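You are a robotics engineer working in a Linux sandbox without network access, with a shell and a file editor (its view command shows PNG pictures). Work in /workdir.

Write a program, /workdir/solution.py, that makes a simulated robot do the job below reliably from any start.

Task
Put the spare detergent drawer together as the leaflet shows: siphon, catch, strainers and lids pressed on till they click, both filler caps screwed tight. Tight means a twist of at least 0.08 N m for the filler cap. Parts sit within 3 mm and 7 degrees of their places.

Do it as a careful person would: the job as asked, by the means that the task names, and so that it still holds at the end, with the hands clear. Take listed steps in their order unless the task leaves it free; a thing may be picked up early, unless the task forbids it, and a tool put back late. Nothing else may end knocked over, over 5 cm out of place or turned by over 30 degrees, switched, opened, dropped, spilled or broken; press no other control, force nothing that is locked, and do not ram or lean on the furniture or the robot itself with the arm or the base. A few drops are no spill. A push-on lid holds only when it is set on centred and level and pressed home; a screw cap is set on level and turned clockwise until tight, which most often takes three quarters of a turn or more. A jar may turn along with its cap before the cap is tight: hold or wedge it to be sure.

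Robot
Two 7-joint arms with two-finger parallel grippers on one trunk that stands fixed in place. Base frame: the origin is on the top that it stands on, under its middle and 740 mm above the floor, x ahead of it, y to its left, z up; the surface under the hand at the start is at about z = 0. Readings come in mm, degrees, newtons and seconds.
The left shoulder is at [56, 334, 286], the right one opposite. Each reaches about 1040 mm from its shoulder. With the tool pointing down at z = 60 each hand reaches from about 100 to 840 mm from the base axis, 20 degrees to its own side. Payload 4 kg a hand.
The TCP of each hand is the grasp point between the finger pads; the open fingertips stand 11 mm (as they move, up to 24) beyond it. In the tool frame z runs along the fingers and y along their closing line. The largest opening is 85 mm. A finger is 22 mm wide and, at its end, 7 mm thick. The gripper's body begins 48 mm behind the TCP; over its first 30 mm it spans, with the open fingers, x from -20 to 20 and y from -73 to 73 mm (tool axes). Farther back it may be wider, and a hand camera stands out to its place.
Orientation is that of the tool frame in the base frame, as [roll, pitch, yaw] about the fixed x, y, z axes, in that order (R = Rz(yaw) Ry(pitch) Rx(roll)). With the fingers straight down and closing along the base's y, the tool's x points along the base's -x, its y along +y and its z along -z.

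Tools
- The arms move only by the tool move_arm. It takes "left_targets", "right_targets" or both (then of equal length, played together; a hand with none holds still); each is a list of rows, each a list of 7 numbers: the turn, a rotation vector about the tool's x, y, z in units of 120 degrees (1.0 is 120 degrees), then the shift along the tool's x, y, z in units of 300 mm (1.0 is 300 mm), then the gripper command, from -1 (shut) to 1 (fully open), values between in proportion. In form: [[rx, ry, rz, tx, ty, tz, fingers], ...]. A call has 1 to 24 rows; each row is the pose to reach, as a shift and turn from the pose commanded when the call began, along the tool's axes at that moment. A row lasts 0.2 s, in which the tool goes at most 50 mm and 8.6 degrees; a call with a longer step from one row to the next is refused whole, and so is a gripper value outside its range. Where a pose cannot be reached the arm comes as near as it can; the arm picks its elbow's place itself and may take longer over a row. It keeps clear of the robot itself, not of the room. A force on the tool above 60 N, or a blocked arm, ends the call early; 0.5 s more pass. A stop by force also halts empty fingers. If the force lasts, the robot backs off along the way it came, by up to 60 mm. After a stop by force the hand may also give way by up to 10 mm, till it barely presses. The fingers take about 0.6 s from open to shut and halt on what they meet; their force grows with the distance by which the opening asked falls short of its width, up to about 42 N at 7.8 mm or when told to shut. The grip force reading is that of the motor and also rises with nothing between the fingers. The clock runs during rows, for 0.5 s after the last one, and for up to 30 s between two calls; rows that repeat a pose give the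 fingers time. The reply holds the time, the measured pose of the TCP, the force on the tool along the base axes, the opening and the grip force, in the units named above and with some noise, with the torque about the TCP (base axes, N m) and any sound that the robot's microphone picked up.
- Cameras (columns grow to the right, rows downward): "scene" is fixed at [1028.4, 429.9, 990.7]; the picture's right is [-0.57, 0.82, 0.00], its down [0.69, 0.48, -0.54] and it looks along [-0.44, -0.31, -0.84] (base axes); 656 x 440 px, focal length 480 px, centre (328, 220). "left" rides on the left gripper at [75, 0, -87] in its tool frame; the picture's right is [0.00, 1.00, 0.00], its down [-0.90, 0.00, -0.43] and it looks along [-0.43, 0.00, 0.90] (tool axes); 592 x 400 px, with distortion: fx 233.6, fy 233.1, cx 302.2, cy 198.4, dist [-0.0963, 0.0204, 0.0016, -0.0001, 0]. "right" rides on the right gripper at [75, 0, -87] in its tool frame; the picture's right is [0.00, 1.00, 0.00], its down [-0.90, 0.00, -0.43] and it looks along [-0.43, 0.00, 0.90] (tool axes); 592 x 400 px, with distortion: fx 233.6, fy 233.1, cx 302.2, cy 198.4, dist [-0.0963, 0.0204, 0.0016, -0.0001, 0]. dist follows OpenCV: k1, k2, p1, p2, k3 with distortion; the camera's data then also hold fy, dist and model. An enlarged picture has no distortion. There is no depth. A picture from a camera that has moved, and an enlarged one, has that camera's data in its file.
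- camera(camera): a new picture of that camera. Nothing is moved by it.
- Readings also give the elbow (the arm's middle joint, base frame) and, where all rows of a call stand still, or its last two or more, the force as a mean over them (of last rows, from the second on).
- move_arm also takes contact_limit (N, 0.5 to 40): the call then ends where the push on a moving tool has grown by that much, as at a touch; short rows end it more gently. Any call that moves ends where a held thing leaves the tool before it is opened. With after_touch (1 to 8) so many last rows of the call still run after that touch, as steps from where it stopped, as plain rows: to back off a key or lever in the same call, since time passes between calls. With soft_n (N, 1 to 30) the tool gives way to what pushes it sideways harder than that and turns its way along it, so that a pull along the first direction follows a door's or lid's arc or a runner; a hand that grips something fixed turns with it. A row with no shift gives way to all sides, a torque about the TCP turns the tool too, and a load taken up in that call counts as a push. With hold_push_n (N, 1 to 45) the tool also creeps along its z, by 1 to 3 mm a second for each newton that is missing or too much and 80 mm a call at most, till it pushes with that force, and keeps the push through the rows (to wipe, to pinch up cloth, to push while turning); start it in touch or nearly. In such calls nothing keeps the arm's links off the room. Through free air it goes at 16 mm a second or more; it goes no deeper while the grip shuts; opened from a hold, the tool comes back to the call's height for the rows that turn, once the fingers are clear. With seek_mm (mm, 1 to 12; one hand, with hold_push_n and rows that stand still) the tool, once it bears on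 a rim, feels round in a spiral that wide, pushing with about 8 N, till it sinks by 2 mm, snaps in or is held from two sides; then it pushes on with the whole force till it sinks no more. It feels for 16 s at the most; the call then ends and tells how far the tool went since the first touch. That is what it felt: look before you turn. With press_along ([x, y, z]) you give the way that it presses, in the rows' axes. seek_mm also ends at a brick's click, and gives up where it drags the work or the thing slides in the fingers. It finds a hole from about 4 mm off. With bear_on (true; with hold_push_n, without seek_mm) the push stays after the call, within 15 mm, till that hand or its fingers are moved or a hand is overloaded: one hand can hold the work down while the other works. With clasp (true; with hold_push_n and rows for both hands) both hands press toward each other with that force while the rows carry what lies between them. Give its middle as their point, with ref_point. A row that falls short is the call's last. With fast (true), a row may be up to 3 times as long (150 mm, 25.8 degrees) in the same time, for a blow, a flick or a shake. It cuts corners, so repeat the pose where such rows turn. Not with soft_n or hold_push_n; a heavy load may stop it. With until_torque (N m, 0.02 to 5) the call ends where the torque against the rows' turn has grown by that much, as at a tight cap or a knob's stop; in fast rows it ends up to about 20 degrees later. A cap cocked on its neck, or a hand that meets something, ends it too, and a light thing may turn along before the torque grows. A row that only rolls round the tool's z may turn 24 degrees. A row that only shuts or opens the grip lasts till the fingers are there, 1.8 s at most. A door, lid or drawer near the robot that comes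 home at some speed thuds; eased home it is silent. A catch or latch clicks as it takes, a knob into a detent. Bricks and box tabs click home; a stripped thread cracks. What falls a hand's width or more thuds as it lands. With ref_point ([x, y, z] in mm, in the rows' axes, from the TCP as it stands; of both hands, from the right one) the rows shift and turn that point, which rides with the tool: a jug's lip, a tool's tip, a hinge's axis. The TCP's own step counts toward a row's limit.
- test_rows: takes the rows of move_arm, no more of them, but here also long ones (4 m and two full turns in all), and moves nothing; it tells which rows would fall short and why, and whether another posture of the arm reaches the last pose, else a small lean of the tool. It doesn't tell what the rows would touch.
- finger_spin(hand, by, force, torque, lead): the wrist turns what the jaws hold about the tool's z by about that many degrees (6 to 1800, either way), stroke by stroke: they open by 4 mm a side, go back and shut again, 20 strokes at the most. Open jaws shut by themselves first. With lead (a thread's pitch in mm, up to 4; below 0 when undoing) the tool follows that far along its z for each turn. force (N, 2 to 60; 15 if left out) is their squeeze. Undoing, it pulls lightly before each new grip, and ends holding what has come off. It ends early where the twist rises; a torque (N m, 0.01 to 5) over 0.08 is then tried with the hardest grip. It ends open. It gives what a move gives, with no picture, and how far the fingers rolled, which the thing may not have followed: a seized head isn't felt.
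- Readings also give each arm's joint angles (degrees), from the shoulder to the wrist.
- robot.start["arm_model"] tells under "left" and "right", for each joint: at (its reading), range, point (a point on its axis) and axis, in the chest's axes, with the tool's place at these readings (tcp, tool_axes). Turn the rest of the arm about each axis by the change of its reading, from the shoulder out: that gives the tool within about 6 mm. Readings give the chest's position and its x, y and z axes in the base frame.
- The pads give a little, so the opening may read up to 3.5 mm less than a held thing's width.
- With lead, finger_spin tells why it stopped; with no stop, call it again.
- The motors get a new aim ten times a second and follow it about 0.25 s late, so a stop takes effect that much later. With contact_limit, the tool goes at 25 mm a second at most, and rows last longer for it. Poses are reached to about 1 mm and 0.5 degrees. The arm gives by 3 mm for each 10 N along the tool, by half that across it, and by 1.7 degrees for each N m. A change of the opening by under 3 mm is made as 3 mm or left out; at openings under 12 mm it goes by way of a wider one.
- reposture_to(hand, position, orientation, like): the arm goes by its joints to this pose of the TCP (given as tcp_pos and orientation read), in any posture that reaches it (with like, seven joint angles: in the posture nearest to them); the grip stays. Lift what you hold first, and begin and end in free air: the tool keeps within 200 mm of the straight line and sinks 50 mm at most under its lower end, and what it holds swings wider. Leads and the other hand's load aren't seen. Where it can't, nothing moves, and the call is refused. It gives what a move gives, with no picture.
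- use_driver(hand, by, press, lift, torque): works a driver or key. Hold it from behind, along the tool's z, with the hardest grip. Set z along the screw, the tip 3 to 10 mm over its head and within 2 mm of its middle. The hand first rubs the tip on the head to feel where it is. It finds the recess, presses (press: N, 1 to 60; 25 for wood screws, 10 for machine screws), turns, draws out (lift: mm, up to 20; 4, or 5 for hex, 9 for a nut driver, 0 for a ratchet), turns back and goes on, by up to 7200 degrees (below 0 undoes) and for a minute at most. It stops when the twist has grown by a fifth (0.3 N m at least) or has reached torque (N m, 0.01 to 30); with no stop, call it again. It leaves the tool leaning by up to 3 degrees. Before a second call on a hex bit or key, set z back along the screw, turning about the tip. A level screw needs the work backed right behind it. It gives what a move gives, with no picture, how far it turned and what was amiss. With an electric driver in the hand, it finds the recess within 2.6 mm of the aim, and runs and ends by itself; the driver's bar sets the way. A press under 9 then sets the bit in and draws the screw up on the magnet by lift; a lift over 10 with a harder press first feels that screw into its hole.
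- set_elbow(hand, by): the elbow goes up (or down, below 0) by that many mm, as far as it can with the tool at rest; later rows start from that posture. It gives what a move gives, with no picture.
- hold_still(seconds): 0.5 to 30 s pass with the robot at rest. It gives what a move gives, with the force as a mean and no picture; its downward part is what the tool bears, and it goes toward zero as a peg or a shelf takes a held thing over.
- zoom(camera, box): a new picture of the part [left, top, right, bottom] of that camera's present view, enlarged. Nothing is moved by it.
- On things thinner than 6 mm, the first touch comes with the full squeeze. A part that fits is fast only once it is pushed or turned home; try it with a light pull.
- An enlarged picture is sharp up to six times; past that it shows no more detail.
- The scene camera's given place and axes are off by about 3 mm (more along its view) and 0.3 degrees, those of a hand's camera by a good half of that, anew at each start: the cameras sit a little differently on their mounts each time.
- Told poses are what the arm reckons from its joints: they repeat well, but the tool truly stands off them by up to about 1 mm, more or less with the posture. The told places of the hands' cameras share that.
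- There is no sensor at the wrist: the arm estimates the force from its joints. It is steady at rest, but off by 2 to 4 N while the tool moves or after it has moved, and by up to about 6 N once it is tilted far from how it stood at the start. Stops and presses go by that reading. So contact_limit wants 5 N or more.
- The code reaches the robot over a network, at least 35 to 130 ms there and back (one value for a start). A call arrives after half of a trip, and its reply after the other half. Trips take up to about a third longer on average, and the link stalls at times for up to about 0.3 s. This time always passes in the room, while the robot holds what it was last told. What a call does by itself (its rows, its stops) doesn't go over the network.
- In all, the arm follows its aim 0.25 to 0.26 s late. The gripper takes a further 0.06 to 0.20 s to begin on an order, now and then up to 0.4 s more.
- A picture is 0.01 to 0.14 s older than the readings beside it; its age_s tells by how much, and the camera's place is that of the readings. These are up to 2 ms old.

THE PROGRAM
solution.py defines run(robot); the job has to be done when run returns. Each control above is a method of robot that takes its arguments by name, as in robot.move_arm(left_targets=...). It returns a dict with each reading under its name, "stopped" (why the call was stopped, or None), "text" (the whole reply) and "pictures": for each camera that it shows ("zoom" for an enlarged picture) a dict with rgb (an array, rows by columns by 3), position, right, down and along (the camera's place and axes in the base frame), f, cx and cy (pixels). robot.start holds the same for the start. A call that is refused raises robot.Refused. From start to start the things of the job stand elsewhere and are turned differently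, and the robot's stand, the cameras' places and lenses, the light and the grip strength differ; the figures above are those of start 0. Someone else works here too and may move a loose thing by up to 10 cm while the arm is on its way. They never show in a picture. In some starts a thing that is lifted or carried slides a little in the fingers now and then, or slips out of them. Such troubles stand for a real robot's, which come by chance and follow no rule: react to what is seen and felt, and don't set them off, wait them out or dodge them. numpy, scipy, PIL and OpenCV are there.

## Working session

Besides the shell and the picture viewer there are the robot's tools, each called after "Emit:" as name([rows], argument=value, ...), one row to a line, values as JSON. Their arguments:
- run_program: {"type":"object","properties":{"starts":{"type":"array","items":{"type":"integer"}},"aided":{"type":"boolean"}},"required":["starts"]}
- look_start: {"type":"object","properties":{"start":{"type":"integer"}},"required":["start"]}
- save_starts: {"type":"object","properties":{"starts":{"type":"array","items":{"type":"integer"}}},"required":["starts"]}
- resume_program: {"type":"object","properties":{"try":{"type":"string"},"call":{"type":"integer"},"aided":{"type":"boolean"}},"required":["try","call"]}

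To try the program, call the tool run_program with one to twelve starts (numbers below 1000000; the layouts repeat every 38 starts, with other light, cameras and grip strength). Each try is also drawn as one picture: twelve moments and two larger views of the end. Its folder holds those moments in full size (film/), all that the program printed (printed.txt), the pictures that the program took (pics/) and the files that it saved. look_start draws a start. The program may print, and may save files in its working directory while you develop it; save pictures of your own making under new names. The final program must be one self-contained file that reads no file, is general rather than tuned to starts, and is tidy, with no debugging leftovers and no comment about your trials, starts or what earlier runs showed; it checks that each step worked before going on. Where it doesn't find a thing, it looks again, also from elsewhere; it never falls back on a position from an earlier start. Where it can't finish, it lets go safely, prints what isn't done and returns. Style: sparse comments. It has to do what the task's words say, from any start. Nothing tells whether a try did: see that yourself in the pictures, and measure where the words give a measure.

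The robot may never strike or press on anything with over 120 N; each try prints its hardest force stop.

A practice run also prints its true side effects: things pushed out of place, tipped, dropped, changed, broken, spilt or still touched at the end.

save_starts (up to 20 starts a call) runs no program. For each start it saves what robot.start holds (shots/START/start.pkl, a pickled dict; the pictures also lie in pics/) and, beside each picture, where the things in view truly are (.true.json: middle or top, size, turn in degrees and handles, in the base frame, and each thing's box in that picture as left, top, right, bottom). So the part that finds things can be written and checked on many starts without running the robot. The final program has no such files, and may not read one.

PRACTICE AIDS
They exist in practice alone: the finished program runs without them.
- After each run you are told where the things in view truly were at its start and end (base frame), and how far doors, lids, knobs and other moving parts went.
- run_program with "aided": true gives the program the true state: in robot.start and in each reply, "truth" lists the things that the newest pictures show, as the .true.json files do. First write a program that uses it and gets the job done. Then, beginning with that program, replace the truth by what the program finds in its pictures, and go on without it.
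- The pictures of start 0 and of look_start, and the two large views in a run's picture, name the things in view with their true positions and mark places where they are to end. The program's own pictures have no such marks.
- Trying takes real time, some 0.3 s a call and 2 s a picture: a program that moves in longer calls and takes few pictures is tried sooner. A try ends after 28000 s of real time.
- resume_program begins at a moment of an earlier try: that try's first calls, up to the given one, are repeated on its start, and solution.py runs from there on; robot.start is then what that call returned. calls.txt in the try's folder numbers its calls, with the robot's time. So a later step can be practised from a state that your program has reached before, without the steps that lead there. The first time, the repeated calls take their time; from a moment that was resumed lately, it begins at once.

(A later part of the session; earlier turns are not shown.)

View /workdir/runs/079_start605/film.png

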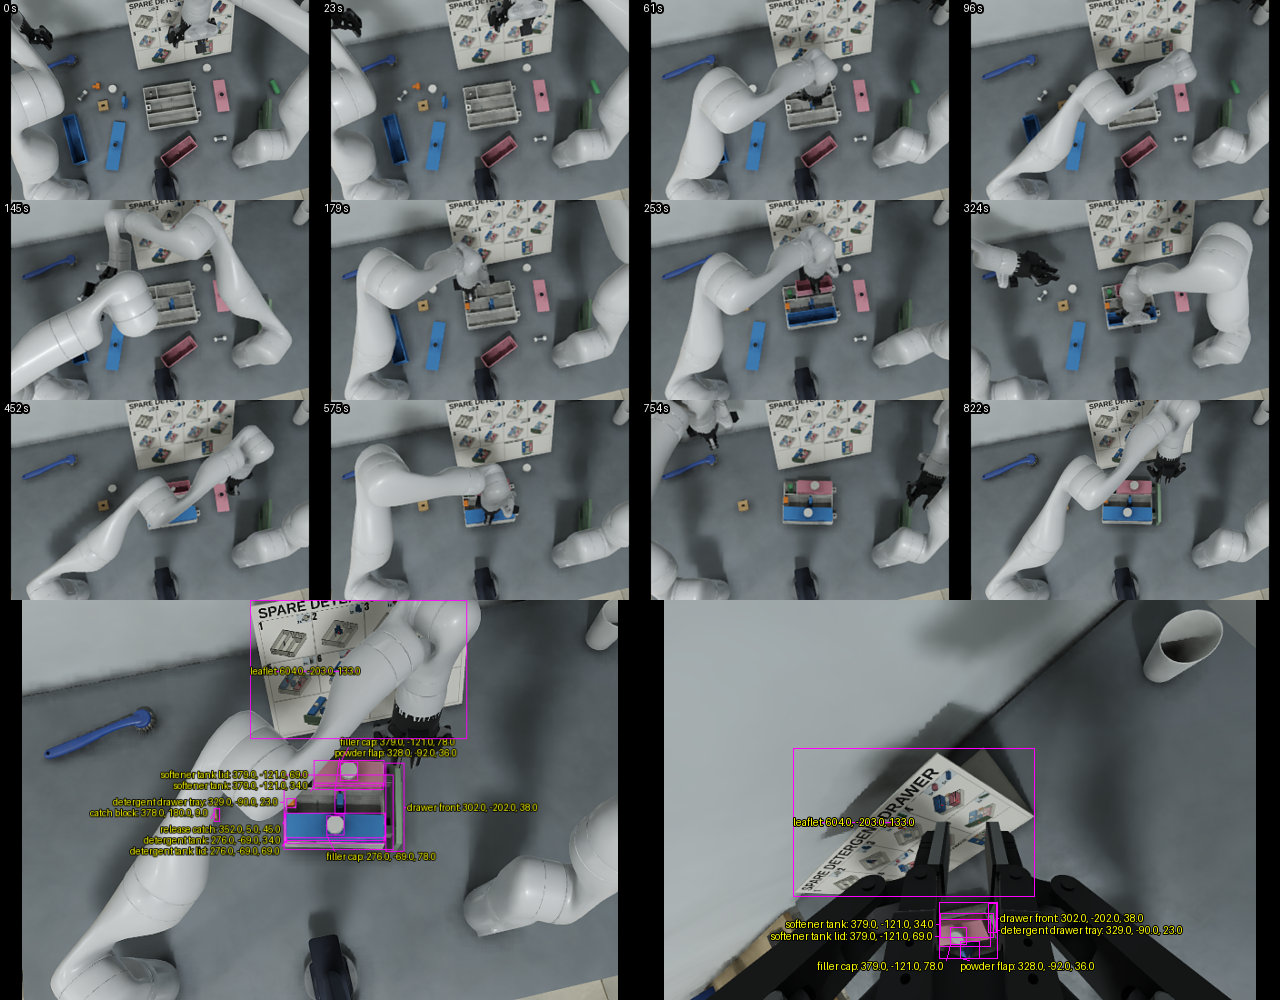

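View /workdir/runs/079_start604/film.png

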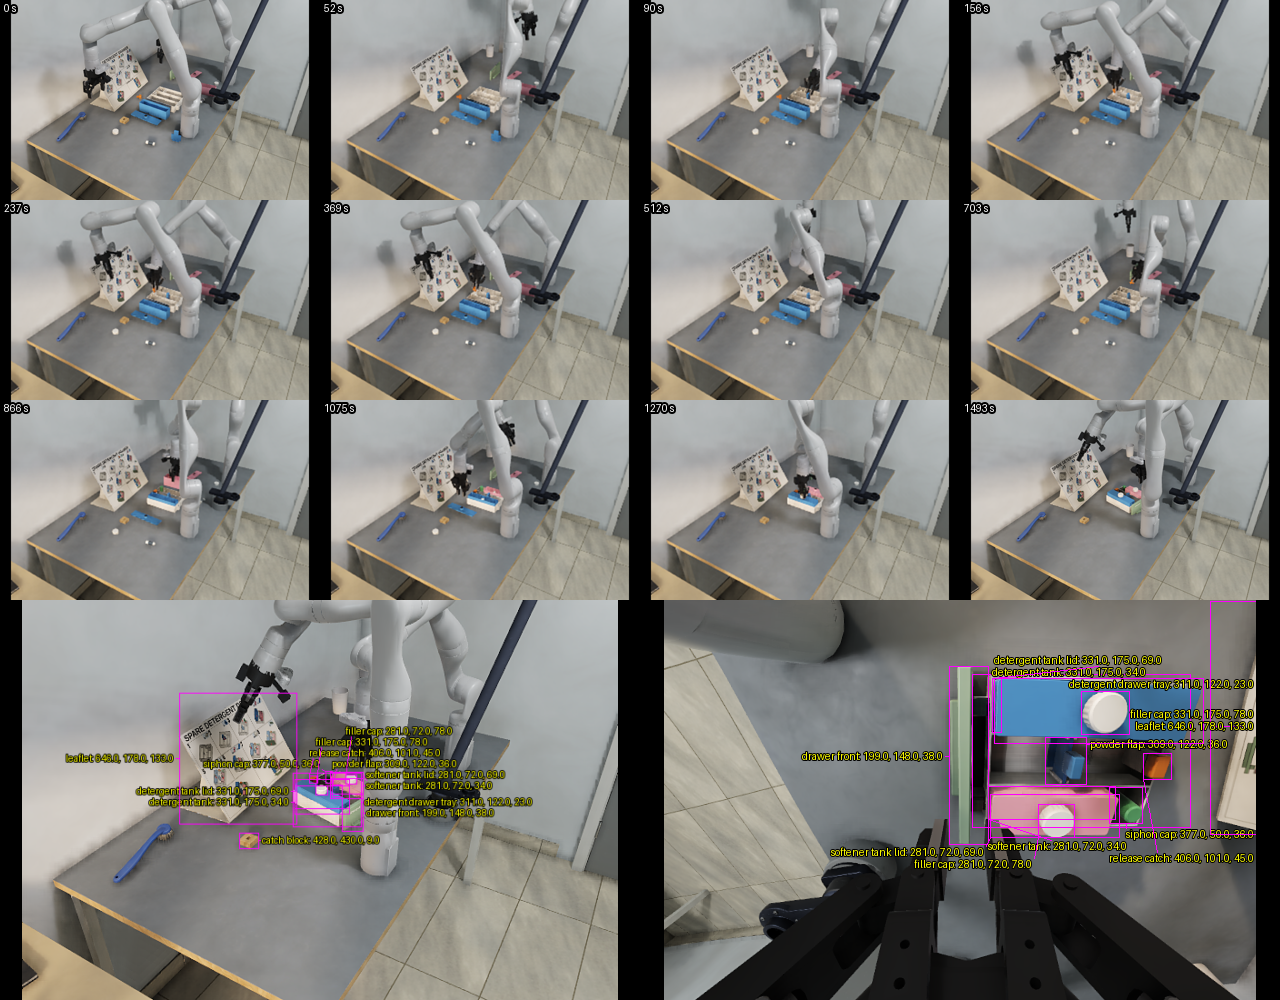

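```bash
cd /workdir && cmp solution.py /tmp/solution_079.py && wc -l solution.py src/*.py && ls -d */ && ls runs 2>/dev/null | tail -15; find / -maxdepth 3 -name "079_start604" 2>/dev/null
```

```text
  2510 solution.py
   241 src/a_geometry.py
   336 src/b_parts.py
   188 src/c_vision.py
    87 src/d_arm.py
   156 src/e_hand.py
   402 src/f_plan.py
   139 src/g_search.py
   413 src/h_sight.py
   548 src/i_job.py
  5020 total
dev/
pics/
runs/
shots/
src/
start0/
v/
078_start14
078_start20
078_start3
079_start594
079_start595
079_start596
079_start597
079_start598
079_start599
079_start600
079_start601
079_start602
079_start603
079_start604
079_start605
/workdir/runs/079_start604
```

```bash
cd /workdir && ls runs/079_start604 && cat runs/079_start604/printed.txt && wc -l runs/079_start604/calls.txt && cut -c1-220 runs/079_start604/calls.txt | sed -n 60,200p
```

```text
calls.txt
film
film.png
pics
printed.txt
solution.py
The drawer is put together.
1155 runs/079_start604/calls.txt
60 32.8 s zoom
61 32.9 s zoom
62 33.0 s zoom
63 36.0 s reposture_to
64 38.1 s reposture_to
65 38.2 s zoom
66 38.9 s zoom
67 39.0 s zoom
68 39.2 s zoom
69 39.3 s zoom
70 39.4 s zoom
71 39.6 s zoom
72 39.7 s zoom
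73 40.0 s zoom
74 40.1 s zoom
75 40.2 s zoom
76 40.4 s zoom
77 40.5 s zoom
78 40.9 s zoom
79 41.0 s zoom
80 41.1 s zoom
81 44.0 s reposture_to
82 45.9 s reposture_to
83 48.7 s reposture_to
84 51.6 s reposture_to
85 51.7 s zoom
86 52.0 s zoom
87 52.2 s zoom
88 52.3 s zoom
89 52.5 s zoom
90 52.7 s zoom
91 52.9 s zoom
92 53.0 s zoom
93 53.2 s zoom
94 57.1 s reposture_to
95 59.0 s reposture_to
96 60.4 s reposture_to
97 61.6 s move_arm
98 62.3 s move_arm
99 63.7 s move_arm
100 63.8 s zoom
101 64.5 s zoom
102 64.8 s zoom
103 64.9 s zoom
104 65.0 s zoom
105 65.9 s move_arm
106 69.3 s move_arm
107 69.4 s zoom
108 70.3 s move_arm
109 71.9 s move_arm
110 72.9 s move_arm
111 74.1 s move_arm
112 74.2 s zoom
113 78.9 s reposture_to
114 78.9 s zoom
115 79.2 s zoom
116 79.3 s zoom
117 80.1 s move_arm
118 82.5 s move_arm
119 82.5 s zoom
120 82.7 s zoom
121 82.8 s zoom
122 84.0 s move_arm
123 85.8 s move_arm
124 88.4 s move_arm
125 89.8 s move_arm
126 91.0 s move_arm
127 91.0 s zoom
128 91.1 s zoom
129 91.3 s zoom
130 98.3 s reposture_to
131 99.1 s move_arm
132 99.2 s zoom
133 99.4 s zoom
134 100.3 s move_arm
135 103.9 s move_arm
136 104.0 s zoom
137 104.8 s move_arm
138 106.3 s move_arm
139 107.5 s move_arm
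140 109.4 s move_arm
141 109.5 s zoom
142 112.0 s reposture_to
143 114.5 s reposture_to
144 114.5 s zoom
145 118.4 s reposture_to
146 120.6 s reposture_to
147 122.0 s move_arm
148 122.1 s zoom
149 124.4 s move_arm
150 124.5 s zoom
151 126.2 s move_arm
152 127.3 s move_arm
153 128.3 s move_arm
154 129.7 s move_arm
155 129.8 s zoom
156 132.5 s reposture_to
157 139.9 s reposture_to
158 140.0 s zoom
159 140.1 s zoom
160 140.2 s zoom
161 141.2 s move_arm
162 143.5 s move_arm
163 143.6 s zoom
164 143.7 s zoom
165 143.8 s zoom
166 144.9 s move_arm
167 146.7 s reposture_to
168 146.7 s zoom
169 146.9 s zoom
170 146.9 s zoom
171 148.0 s move_arm
172 150.4 s move_arm
173 150.5 s zoom
174 150.6 s zoom
175 150.7 s zoom
176 151.8 s move_arm
177 153.6 s move_arm
178 154.6 s move_arm
179 156.3 s move_arm
180 157.3 s move_arm
181 159.1 s move_arm
182 160.1 s move_arm
183 161.8 s move_arm
184 162.8 s move_arm
185 164.6 s move_arm
186 165.6 s move_arm
187 167.3 s move_arm
188 168.1 s move_arm
189 168.9 s move_arm
190 170.7 s move_arm
191 171.5 s move_arm
192 173.3 s move_arm
193 174.2 s move_arm
194 176.0 s move_arm
195 177.0 s move_arm
196 178.4 s move_arm
197 179.3 s move_arm
198 180.9 s move_arm
199 181.7 s move_arm
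200 183.2 s move_arm
```

```bash
cd /workdir && cat src/i_job.py
```

```text
# ---------------------------------------------------------------- the job

class Job(Sight):
    def close_on(self, hand, part, width, sure=Z):
        """Grip a part whose place is known best along the tool's direction sure."""
        hand.grip(0)
        if not width - 4 < hand.opening < width + 2.5:
            closed = hand.opening
            hand.grip(max(closed, width) + 2 * PLAY)
            raise Trouble(f'the fingers closed to {closed:.0f} mm on the {part.name}')
        part.put(part.T, hand)
        hand.load, hand.held_width = part, hand.opening
        part.gripped, part.sure, part.trust, part.mishaps = part.local, unit(sure * (1, 0, 1)), 1.0, 0

    def let_go(self, hand, base=None):
        part, hand.load = hand.load, None
        if part.base is hand:
            part.put(part.T, base)
        hand.grip(hand.opening + 2 * PLAY)

    def free_height(self, hand, tool, top):
        """How far above a tool pose the hand and its load are still well clear of everything."""
        heights = np.arange(0, top, 3.0)
        boxes = hand.boxes().at(raised(np.tile(tool, (len(heights), 1, 1)), heights))
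        near = (boxes.gap(self.room.obstacles()) < 6) | (lowest(boxes) < 10)
        return heights[near].max(initial=0) + 3

    def take(self, part, leg):
        """Pick a part up; if it lies otherwise than planned for, only note how it lies."""
        take, i = leg.take, leg.index
        hand, width, rise = take.hand, take.grasps.widths[i], take.rise[i]
        planned, loose = part.T @ take.turn[i], part.base is None and part is not self.tray

        def lying():
            turns = part.T @ part.kind.symmetries
            return turns[angle_between(turns, planned).argmin()]

        def tool(height=0.0):
            return raised(lying() @ take.grasps.poses[i], height)

        self.travel(hand, tool(rise), take.q[i], tool())
        hand.grip(width + 2 * PLAY)
        for again in (False, True):  # twice if the looks from above and from close by disagree
            if loose:
                self.scan(hand, hand.look(), [part])
            if not part.known or not hand.is_at(tool(rise), 10):
                return
            hand.move(tool(rise))
            height = self.free_height(hand, tool(), rise)
            hand.approach(tool(height))
            found = self.identify(part, [hand.look(around(part.shape, part.T, 12))], part.T, 0.6)
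            if found.worth < 0.15 and found.score < self.SHARP:
                if part.mishaps and not loose:
                    part.forget()
                raise Trouble(f'the {part.name} is no longer where it was')
            stayed = np.linalg.norm(apply(found.T, part.shape.middle) - part.middle) < 2.5
            if again or stayed and (part.kind.is_small or found.worth > 0.75 * part.worth):
                break
            hand.move(tool(rise))
        part.put(found.T)
        if not hand.is_at(tool(height), 15):
            return self.rise(hand)
        hand.approach(tool(height))
        if gripper_boxes(width).at(tool()).gap(self.room.obstacles(part))[0] < -0.5:
            hand.grip(width + 2 * LEAST_PLAY)
        part.glimpses = []
        hand.move(tool(), contact_limit=12)
        self.close_on(hand, part, width, hand.T[2, :3])
        self.lift(hand, part)
        self.check_load(hand)

    def lift(self, hand, part):
        """Lift a gripped part; if the tray or tank that it lies in comes along, set both down and tilt it free."""
        start, middle, boxes = hand.aim, part.middle, part.shape.boxes.at(part.T)
        beneath = (t for t in self.vessels() if not t.carried and t.distance(middle) < 20)
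        vessel = next((t for t in beneath if boxes.gap(t.shape.boxes.at(t.T))[0] < 2), None)
        for tilt in (18, -18, 0):
            self.rise(hand)
            if vessel is None or self.has_stayed(vessel, hand):
                return
            hand.feel(shifted(hand.aim, (middle - part.middle)[2] * Z), 10, contact_limit=10)
            hand.feel(twisted(start, np.r_[2 * Z, np.radians(tilt) * vessel.T[:3, 1]], middle), contact_limit=15)
        self.let_go(hand)
        raise Trouble(f'the {part.name} is jammed in the {vessel.name}')

    def in_the_way(self, part):
        """A loose part that stands close to another one and is easy to take, if there is any."""
        for other in self.parts:
            if other is not part and other.known and other.base is None and other.gripped is None:
                boxes = other.shape.boxes.at(other.T)
                close = boxes.gap(part.shape.boxes.at(part.T), 60.0)[0] < 10 + 0.6 * boxes.beyond(Z[None])[0, 0]
                if close and not Planner(self.room, other).is_cramped():
                    return other
        return None

    def easier_place(self, part, planner):
        """The twist that takes a part that is hemmed in or far off to where a hand can take it, or else that way."""
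        obstacles, choices, random = self.room.obstacles(part), [], np.random.default_rng(planner.failures)
        now, rolls = part.shape.boxes.at(part.T).gap(obstacles)[0], part.kind.turns > 4 and abs(part.T[2, 2]) < 0.5
        for bearing, by, swing in itertools.product(range(0, 360, 20), (14, 28, 50), range(-40, 41, 20)):
            twist = np.r_[by * turn(Z, bearing) @ X, np.radians(swing) * Z]
            poses = np.array([twisted(part.T, share * twist, part.middle) for share in (0.3, 0.65, 1)])
            way = part.shape.boxes.at(poses)
            gaps = np.minimum(way.gap(obstacles, 30.0), self.room.wall_gap(way))
            far = min(np.linalg.norm(part.middle + twist[:3] - hand.arm.shoulder) for hand in self.hands)
            rolls_off = rolls and np.linalg.norm(np.cross(twist[:3], part.T[:3, 2])) > 15
            if gaps.min() > min(now, 0) - 1 and not rolls_off:
                whim = random.uniform(0, 3 * planner.failures)
                choices.append((0.1 * by + 0.1 * abs(swing) - gaps[-1] + 0.5 * max(far - 850, 0) + whim, twist))
        if not choices:
            raise Trouble(f'the {part.name} is wedged in')
        twists = [twist for _, twist in sorted(choices, key=lambda choice: choice[0])]
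        good = (twist for twist in twists[:50:2] if planner.can_take(twisted(part.T, twist, part.middle)))
        return next(good, twists[0])

    def drag(self, part, planner):
        """Drag a part that neither hand can take, with the shut fingertips on top of it."""
        middle, T, twist = part.middle, part.T, self.easier_place(part, planner)
        top = middle + (part.shape.boxes.at(T).beyond(Z[None])[0, 0] - middle[2]) * Z
        tools = [pose(turn(Z, yaw) @ turn(Y, 180 + lean), top + 4 * Z)
                 @ pose(p=(11 * np.sign(lean), 0, abs(lean) / 8 - fingertip(0)))
                 for yaw in range(0, 360, 20) for lean in (0, -25, 25, -45, 45, 58)]
        touches = Grasps((inverse(T) @ tool, 0, 0.0) for tool in tools)
        offers = [Offers(self.room, hand, part, T, touches, 0.1) for hand in self.hands if hand.load is None]
        offer = min(offers, key=lambda offer: offer.cost.min())
        if not feasible([offer]):
            part.forget()
            raise Trouble(f'neither hand can get at the {part.name}')
        hand, i = offer.hand, offer.cost.argmin()
        tool = T @ offer.turn[i] @ touches.poses[i]

        def has_moved(slack):
            self.scan(hand, hand.look(), [part])
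            return not part.known or np.abs(part.middle - middle).max() > slack or abs(part.T[2, 2] - T[2, 2]) > 0.15

        self.travel(hand, shifted(tool, offer.rise[i] * Z), offer.q[i], tool)
        hand.grip(0)
        part.tumbled = True
        if not has_moved(4):
            part.glimpses = []
            hand.approach(shifted(tool, 8 * Z))
            hand.feel(shifted(tool, (middle[2] - top[2] - 8) * Z), 2, contact_limit=6)
            hand.feel(twisted(hand.aim, twist, middle), 4, hold_push_n=8, press_along=(-hand.T[2, :3]).tolist())
            self.rise(hand)
            if not has_moved(2):
                raise Trouble(f'the {part.name} does not budge')

    def hand_over(self, part, meeting):
        first, second = part.base, part.base.other

        def tool(distance):
            return part.T @ meeting.grasp @ pose(p=-distance * Z)

        self.travel(first, meeting.giving, meeting.first)
        self.check_load(first)
        self.travel(second, tool(70), meeting.second, meeting=True)
        second.grip(meeting.width + 2 * PLAY)
        start = second.aim
        try:
            for distance in (70, 28):
                if distance < 70:
                    second.approach(tool(distance))
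                views = [second.look(around(part.shape, part.T, 8))]
                found = self.measure(part, views, spread(1.2, 0.7))
                if found.score < 0.35:
                    raise Trouble(f'the {second.name} hand does not see the {part.name}')
                self.note_hold(part, found, views)
            second.move(tool(0), contact_limit=10)
            self.close_on(second, part, meeting.width)
        except Trouble:
            second.feel(start, 20)
            raise
        self.let_go(first)
        first.move(first.aim @ pose(p=-70 * Z), 20)
        self.check_load(second)

    def set_down(self, part, leg):
        hand, give = part.base, leg.give

        def tool(height=0.0):
            return raised(leg.target @ give.turn[0] @ inverse(part.local), height)

        self.travel(hand, tool(give.rise[0]), give.q[0], tool())
        hand.approach(tool(self.free_height(hand, tool(), give.rise[0]) + 10))
        hand.feel(tool(-4), 3, contact_limit=6)
        self.let_go(hand)
        part.put(leg.target)
        part.tumbled &= part is not self.tray
        self.rise(hand)

    def feel_in(self, hand, part, tool):
        """Dip the part at likely spots round its reckoned seat until it sinks well in."""
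        seat, ahead = part.home[:3, :3], hand.T[:3, 0] * (1, 1, 0)
        random = np.random.default_rng(0)
        guesses = random.normal(size=(900, 2)) * 0.7 + random.normal(size=(900, 1)) * 0.8 * (unit(ahead) @ seat)[:2]
        guesses = np.r_[[[0, 0]], guesses[:700], np.clip(2.2 * guesses[700:], -4.5, 4.5)]
        chances = np.ones(len(guesses))
        past_rim = part.entry - (2 if part.joint == 'screw' else 3)
        well_in = past_rim if part.joint == 'screw' else max(part.entry - 9, 7)
        nearness = np.exp(-(((guesses[:, None] - guesses) / part.play) ** 2).sum(-1) / 2)
        for height in (part.offset[2], part.entry + 2.5) if part.berth else ():
            hand.move(shifted(tool(height), -part.berth * seat[:, 1]), 6, contact_limit=18)
        for attempt in range(20):
            spot = seat[:, :2] @ guesses[(nearness @ chances).argmax() if attempt else 0]
            hand.move(shifted(tool(part.entry + 2.5), spot), 6, **({} if attempt else {'contact_limit': 18}))
            hand.feel(shifted(tool(part.entry - 4), spot), 1.2, contact_limit=6)
            if part.offset[2] < past_rim:
                hand.feel(shifted(hand.aim, -(part.offset[2] + 1) * Z), 4, contact_limit=8)
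                if part.offset[2] < well_in:
                    return
            chances *= 1 - 0.95 * np.exp(-(((guesses - part.offset[:2]) / part.play) ** 4).sum(-1))
        raise Trouble(f'the {part.name} does not go into its place')

    def press(self, hand, clicks):
        """Push harder and harder until there is a click, making up for the arm's giving way sideways."""
        start, rest = hand.T[:3, 3], hand.force
        inward = (hand.arm.shoulder - start) * (1, 1, 0) / 750
        aside, per_newton = np.zeros(3), 0.2 * inward * (inward @ inward)
        for force in (12, 20, 28, 36, 45):
            if hand.clicks > clicks:
                break
            hand.push(force, aside=force * per_newton - aside)
            aside = force * per_newton
            per_newton = (aside + ((hand.force - rest) / 6 + start - hand.T[:3, 3]) * (1, 1, 0)) / force
        if hand.clicks <= clicks:
            hand.feel(shifted(hand.aim, -2.5 * Z), 0.5, 3)
        hand.push(8, 4, aside=-0.75 * aside)
        return hand.clicks > clicks

    def press_on_top(self, hand, part, clicks):
        """Press a part that stands in its seat with the shut fingertips."""
        top = apply(part.home, part.shape.high * Z)
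        self.rise(hand, top[2] + 20)
        hand.grip(0)
        tip = apply(hand.T, (-9 * np.clip(4 * hand.T[2, 0], -1, 1), 0, fingertip(0)))
        over = shifted(hand.T, top - tip)
        hand.approach(shifted(over, 10 * Z))
        hand.feel(shifted(over, -4 * Z), 2, contact_limit=6)
        return self.press(hand, clicks)

    def has_popped(self):
        """Whether a joint has been heard to pop open and not to click again."""
        return sum(hand.clicks for hand in self.hands) < sum(part.fast and part.joint == 'click' for part in self.parts)

    def is_tight(self, hand, cap):
        """Grip the cap, pin the drawer to the table through it and feel whether the cap resists turning."""
        hand.grip(0)
        if abs(hand.opening - hand.held_width) > 3:
            hand.grip(hand.held_width + 2 * PLAY)
            cap.forget()
            raise Trouble(f'the {cap.name} has come off its neck')
        hand.push(15, 5)
        start = hand.moment[2]
        for _ in range(6):
            hand.push(15, 3, 2)
            if hand.moment[2] - start > 0.35:
                break
        tight = hand.moment[2] - start > 0.35
        hand.push(1, 4)
        hand.grip(hand.held_width + 2 * PLAY)
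        return tight

    def centre_on(self, hand, cap):
        """Set the open fingers upright round the cap, their tips just above the lid."""
        hand.grip(hand.held_width + 2 * PLAY)
        self.check_drawer(hand, cap)
        upright = aligned(hand.T[:3, 2], -Z) @ hand.T[:3, :3]
        hand.feel(pose(upright, cap.home[:3, 3] + (fingertip(hand.held_width) + 2.5) * Z), 4, contact_limit=8)

    def press_lid(self, hand, cap):
        """Press a lid home again, with a fingertip on either side of its cap."""
        hand.grip(hand.held_width + PLAY)
        hand.feel(shifted(hand.aim, -10 * Z), 2, contact_limit=6)
        self.press(hand, hand.clicks)
        hand.feel(shifted(hand.aim, 5 * Z))
        self.centre_on(hand, cap)

    def screw(self, hand, cap):
        self.let_go(hand, cap.parent)
        self.centre_on(hand, cap)
        for _ in range(10):
            reply = hand.call('finger_spin', hand=hand.name, by=180, torque=0.06, lead=3)
            self.centre_on(hand, cap)
            tight = reply['stopped'] and self.is_tight(hand, cap)
            if self.has_popped():
                self.press_lid(hand, cap)
            if tight:
                return
        raise Trouble(f'the {cap.name} does not get tight')

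    def insert(self, part, give):
        """Put a held part in its place; if things stand otherwise than planned for, only note how."""
        hand, rise = part.base, give.rise[0]

        def tool(height=0.0):
            return shifted(part.home @ give.turn[0], height * Z) @ inverse(part.local)

        if part.joint == 'screw':
            sweep = hand.boxes().at(tool() @ part.kind.symmetries[::2]).flat()
            if sweep.gap(self.room.other_arm(hand, 20))[0] < 0:
                self.make_way(hand.other, sweep)
        self.travel(hand, tool(rise), give.q[0], tool())
        for close in (False, True):
            if close:
                hand.move(tool(rise))
                hand.approach(tool(self.free_height(hand, tool(), rise)))
            before = tool()
            self.check_load(hand)
            self.check_drawer(hand, part)
            if np.linalg.norm((tool() - before)[:3, 3]) > 12 or angle_between(tool(), before) > 8:
                return self.rise(hand)
        clicks = hand.clicks
        self.feel_in(hand, part, tool)
        if part.joint == 'screw':
            self.screw(hand, part)
        elif part.joint == 'click':
            self.press(hand, clicks)
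            self.let_go(hand, part.parent)
            part.put(part.home, part.parent)
            if hand.clicks <= clicks and not self.press_on_top(hand, part, clicks):
                raise Trouble(f'the {part.name} does not click')
        else:
            if part.offset[2] > 2:
                hand.push(12)
                hand.push(1, 5)
            if part.offset[2] > 3.5:
                raise Trouble(f'the {part.name} sticks on its way in')
            self.let_go(hand, part.parent)
        part.put(part.home, part.parent)
        part.fast, part.tumbled, self.tray.tumbled = True, False, False
        self.rise(hand, 130)
        if part.joint == 'click' and self.has_popped():
            self.press_on_top(hand, part, hand.clicks)
            self.rise(hand, 130)
        self.check_drawer(hand, part)
        if part.joint == 'loose':
            views = [hand.look(around(part.shape, part.T, 10))]
            if self.measure(part, views, spread((0.7, 0.7, 2), 1)).score < 0.2:
                part.forget()
                raise Trouble(f'the {part.name} has not stayed in its place')

    def better_place(self, waiting, failures):
        """A pose near the drawer's own at which the hands can reach the seats of some parts."""
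        tray, now = self.tray, self.tray.T
        built, drawer = self.built()
        seats = apply(inverse(now), [apply(part.home, part.shape.middle) for part in waiting])
        shoulders = np.array([hand.arm.shoulder for hand in self.hands])
        obstacles, choices = self.room.obstacles(*built), []
        for bearing, by, swing in itertools.product(range(0, 360, 20), (20, 40, 65, 90), range(-27, 28, 9)):
            twist = np.r_[by * turn(Z, bearing) @ X, np.radians(swing) * Z]
            way = np.array([twisted(now, share * twist, now[:3, 3]) for share in (0.35, 0.7, 1)])
            radii = np.linalg.norm((apply(way[-1], seats)[:, None] - shoulders)[..., :2], axis=-1)
            room = np.minimum(radii - 245, 715 - radii).max(1).min()
            if drawer.boxes.at(way).gap(obstacles).min() > 2:
                choices.append((0.15 * by + 0.2 * abs(swing) - min(room, 13), way[-1]))
        for _, T in sorted(choices, key=lambda choice: choice[0])[:40]:
            tray.put(T)
            good = all(Planner(self.room, part, failures).can_seat(8) for part in waiting)
            tray.put(now)
            if good:
                return T
        raise Trouble(f'the place of the {waiting[0].name} is out of reach')

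    def slide_drawer(self, failures):
        """Slide the drawer a little by its flap, away from the arm that it stands too close to."""
        flap = self.parts[0]
        target = self.better_place([part for part in self.parts if not part.fast], failures)
        if not flap.fast:
            return self.put_aside(self.tray, target)
        take = min(Planner(self.room, flap).at_rest(flap.T), key=lambda offer: offer.cost.min())
        hand, i = take.hand, take.cost.argmin()
        if not np.isfinite(take.cost[i]):
            raise Trouble('the drawer cannot be slid')

        def tool(height=0.0):
            return shifted(flap.T @ take.turn[i] @ take.grasps.poses[i], height * Z)

        self.travel(hand, tool(take.rise[i]), take.q[i], tool())
        hand.grip(take.grasps.widths[i] + 2 * PLAY)
        self.check_drawer(hand, flap)
        hand.move(tool(take.rise[i]))
        hand.move(tool(), contact_limit=12)
        hand.grip(0)
        self.tray.put(target)
        hand.feel(tool(), 3, contact_limit=20)
        hand.grip(take.grasps.widths[i] + 2 * PLAY)
        self.rise(hand, 130)
        self.check_drawer(hand, flap)

    def vessels_near(self, point):
        """The tanks and the tray that a small part may have fallen into from a point, the likeliest first."""
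        vessels = [t for t in self.vessels() if t.T[2, 2] > 0.9 and t.distance(point) < 60]
        return sorted(vessels, key=lambda t: t.distance(point) + 20 * (t is self.tray))

    def recover(self, part):
        """After a step has gone wrong: see who still holds what, and get the hands clear."""
        part.mishaps += 1
        if part.gripped is not None and not part.known:
            part.gripped, part.looks, part.hideouts = None, 0, self.vessels_near(part.last_seen)
        if part.tumbled and part.base is None and part.mishaps % 4 == 0:
            part.forget()
        for hand in self.hands:
            with contextlib.suppress(Trouble):
                if hand.load:
                    hand.feel(hand.aim, stay=3)
            with contextlib.suppress(Trouble):
                self.rise(hand)

    def find_again(self, part, failures=0):
        part.tumbled, views = True, []
        centre, radius = (self.tray.middle, 450) if part.last_seen is None else (part.last_seen, 130)
        self.search([part], centre * (1, 1, 0), radius + 50 * failures, (200, 330), views)
        if part is self.tray:
            self.check_ends(views)

    def persist(self, part, step, done):
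        """Repeat a step with a part until something is done, in other ways where it fails."""
        failures = 0
        for count in range(40):
            if done():
                return
            try:
                if not self.tray.known:
                    self.find_again(self.tray, failures)
                if not part.known and part.looks > 15 and part.hideouts and part.is_pourable:
                    self.get_out(part, part.hideouts[0])
                    continue
                if not part.known:
                    self.find_again(part, failures)
                step(part, Planner(self.room, part, failures + count // 8))
            except Trouble:
                failures += 1
                if failures > 12 or part.looks > 90:
                    raise
                self.recover(part)
        raise Trouble(f'the {part.name} does not get to its place')

    def follow(self, part, leg):
        if not part.carried:
            self.take(part, leg)
        elif leg.meeting:
            self.hand_over(part, leg.meeting)
        elif leg.target is not None:
            self.set_down(part, leg)
        else:
            self.insert(part, leg.give)

    def toward_seat(self, part, planner):
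        if not part.carried and self.tray.tumbled and Planner(self.room, self.tray).carry_near(self.tray.stood):
            self.put_aside(self.tray, self.tray.stood)
        elif not part.carried and not planner.can_seat():
            self.slide_drawer(planner.failures)
        elif planner.is_cramped() and not self.vessel_round(part, part.T) and (other := self.in_the_way(part)):
            self.put_aside(other)
        elif planner.can_take():
            self.follow(part, planner.next_leg(part.carried and part.mishaps > 1))
        elif part.is_pourable and (vessel := self.vessel_round(part, part.T)):
            self.get_out(part, vessel)
        else:
            self.drag(part, planner)

    def put_aside(self, part, place=None):
        """Set a thing down on the table, near a given place if there is room."""
        def toward_table(_, planner):
            if not planner.can_take():
                return self.drag(part, planner)
            leg = place is not None and planner.carry_near(place) or planner.next_leg(by_table=True)
            if leg.target is None and not leg.meeting:
                raise Trouble(f'there is no room to put the {part.name} aside')
            self.follow(part, leg)

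        part.fast, part.gripped = False, part.gripped if part.carried else None
        self.persist(part, toward_table, lambda: part.gripped is not None and part.known and not part.carried)

    def get_out(self, part, vessel):
        """Get a part out of a tank or the tray that it has fallen into."""
        for thing in self.parts:
            if thing.base is vessel and thing.joint == 'loose':
                self.put_aside(thing)
        seated, stood = vessel.fast, vessel.T

        def empty(_, planner):
            self.pour(vessel, *planner.pouring(stood))

        if part.known:
            part.put(part.T, vessel)
        part.looks, part.hideouts = 0, [other for other in part.hideouts if other is not vessel]
        vessel.fast, vessel.content = False, part
        with contextlib.suppress(Trouble):
            self.persist(vessel, empty, lambda: vessel.content is None)
            if not seated:
                self.find_again(part)
                if not Planner(self.room, vessel).carry_near(stood):
                    self.put_aside(part)
        if part.base is vessel:
            part.forget()
        if vessel.carried and not seated:
            self.put_aside(vessel, stood)

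    def pour(self, vessel, leg, tools, spot):
        if not vessel.carried:
            return self.take(vessel, leg)
        hand = vessel.base
        self.travel(hand, tools[0], leg.give.q[0], tools[-1])
        for tool in tools[1:]:
            hand.approach(tool)
        for height in (15, 0, 15, 0, 15, 0):
            hand.move(shifted(tools[-1], height * Z))
        hand.move(shifted(tools[-1], 30 * Z), 3)
        vessel.content.forget()
        vessel.content.last_seen, vessel.content = spot, None
        self.rise(hand)

    def next_part(self):
        return next((part for part in self.parts if not part.fast), None)

    def assemble(self):
        """Bring the parts to their places in the leaflet's order, also those that had to come out again."""
        for _ in range(3 * len(self.parts)):
            if part := self.next_part():
                self.persist(part, self.toward_seat, lambda: self.next_part() is not part)

    def withdraw(self):
        """Set down what is still held and get the hands clear."""
        for hand in self.hands:
            with contextlib.suppress(Trouble):
                leg = hand.load and self.tray.known and Planner(self.room, hand.load).next_leg(by_table=True)
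                if leg and leg.target is not None:
                    self.set_down(hand.load, leg)
            with contextlib.suppress(Trouble):
                if hand.load:
                    hand.feel(shifted(hand.aim, -lowest(hand.boxes().at(hand.T))[0] * Z), contact_limit=6)
                    self.let_go(hand)
                self.rise(hand, 180)


def run(robot):
    job = Job(robot)
    try:
        job.survey()
        job.assemble()
    except Exception as trouble:
        print(f'Stopped: {trouble}.')
    job.withdraw()
    undone = [part.name for part in job.parts if not part.fast] + ['a joint that popped open'] * job.has_popped()
    print('Not done: ' + ', '.join(undone) + '.' if undone else 'The drawer is put together.')
```

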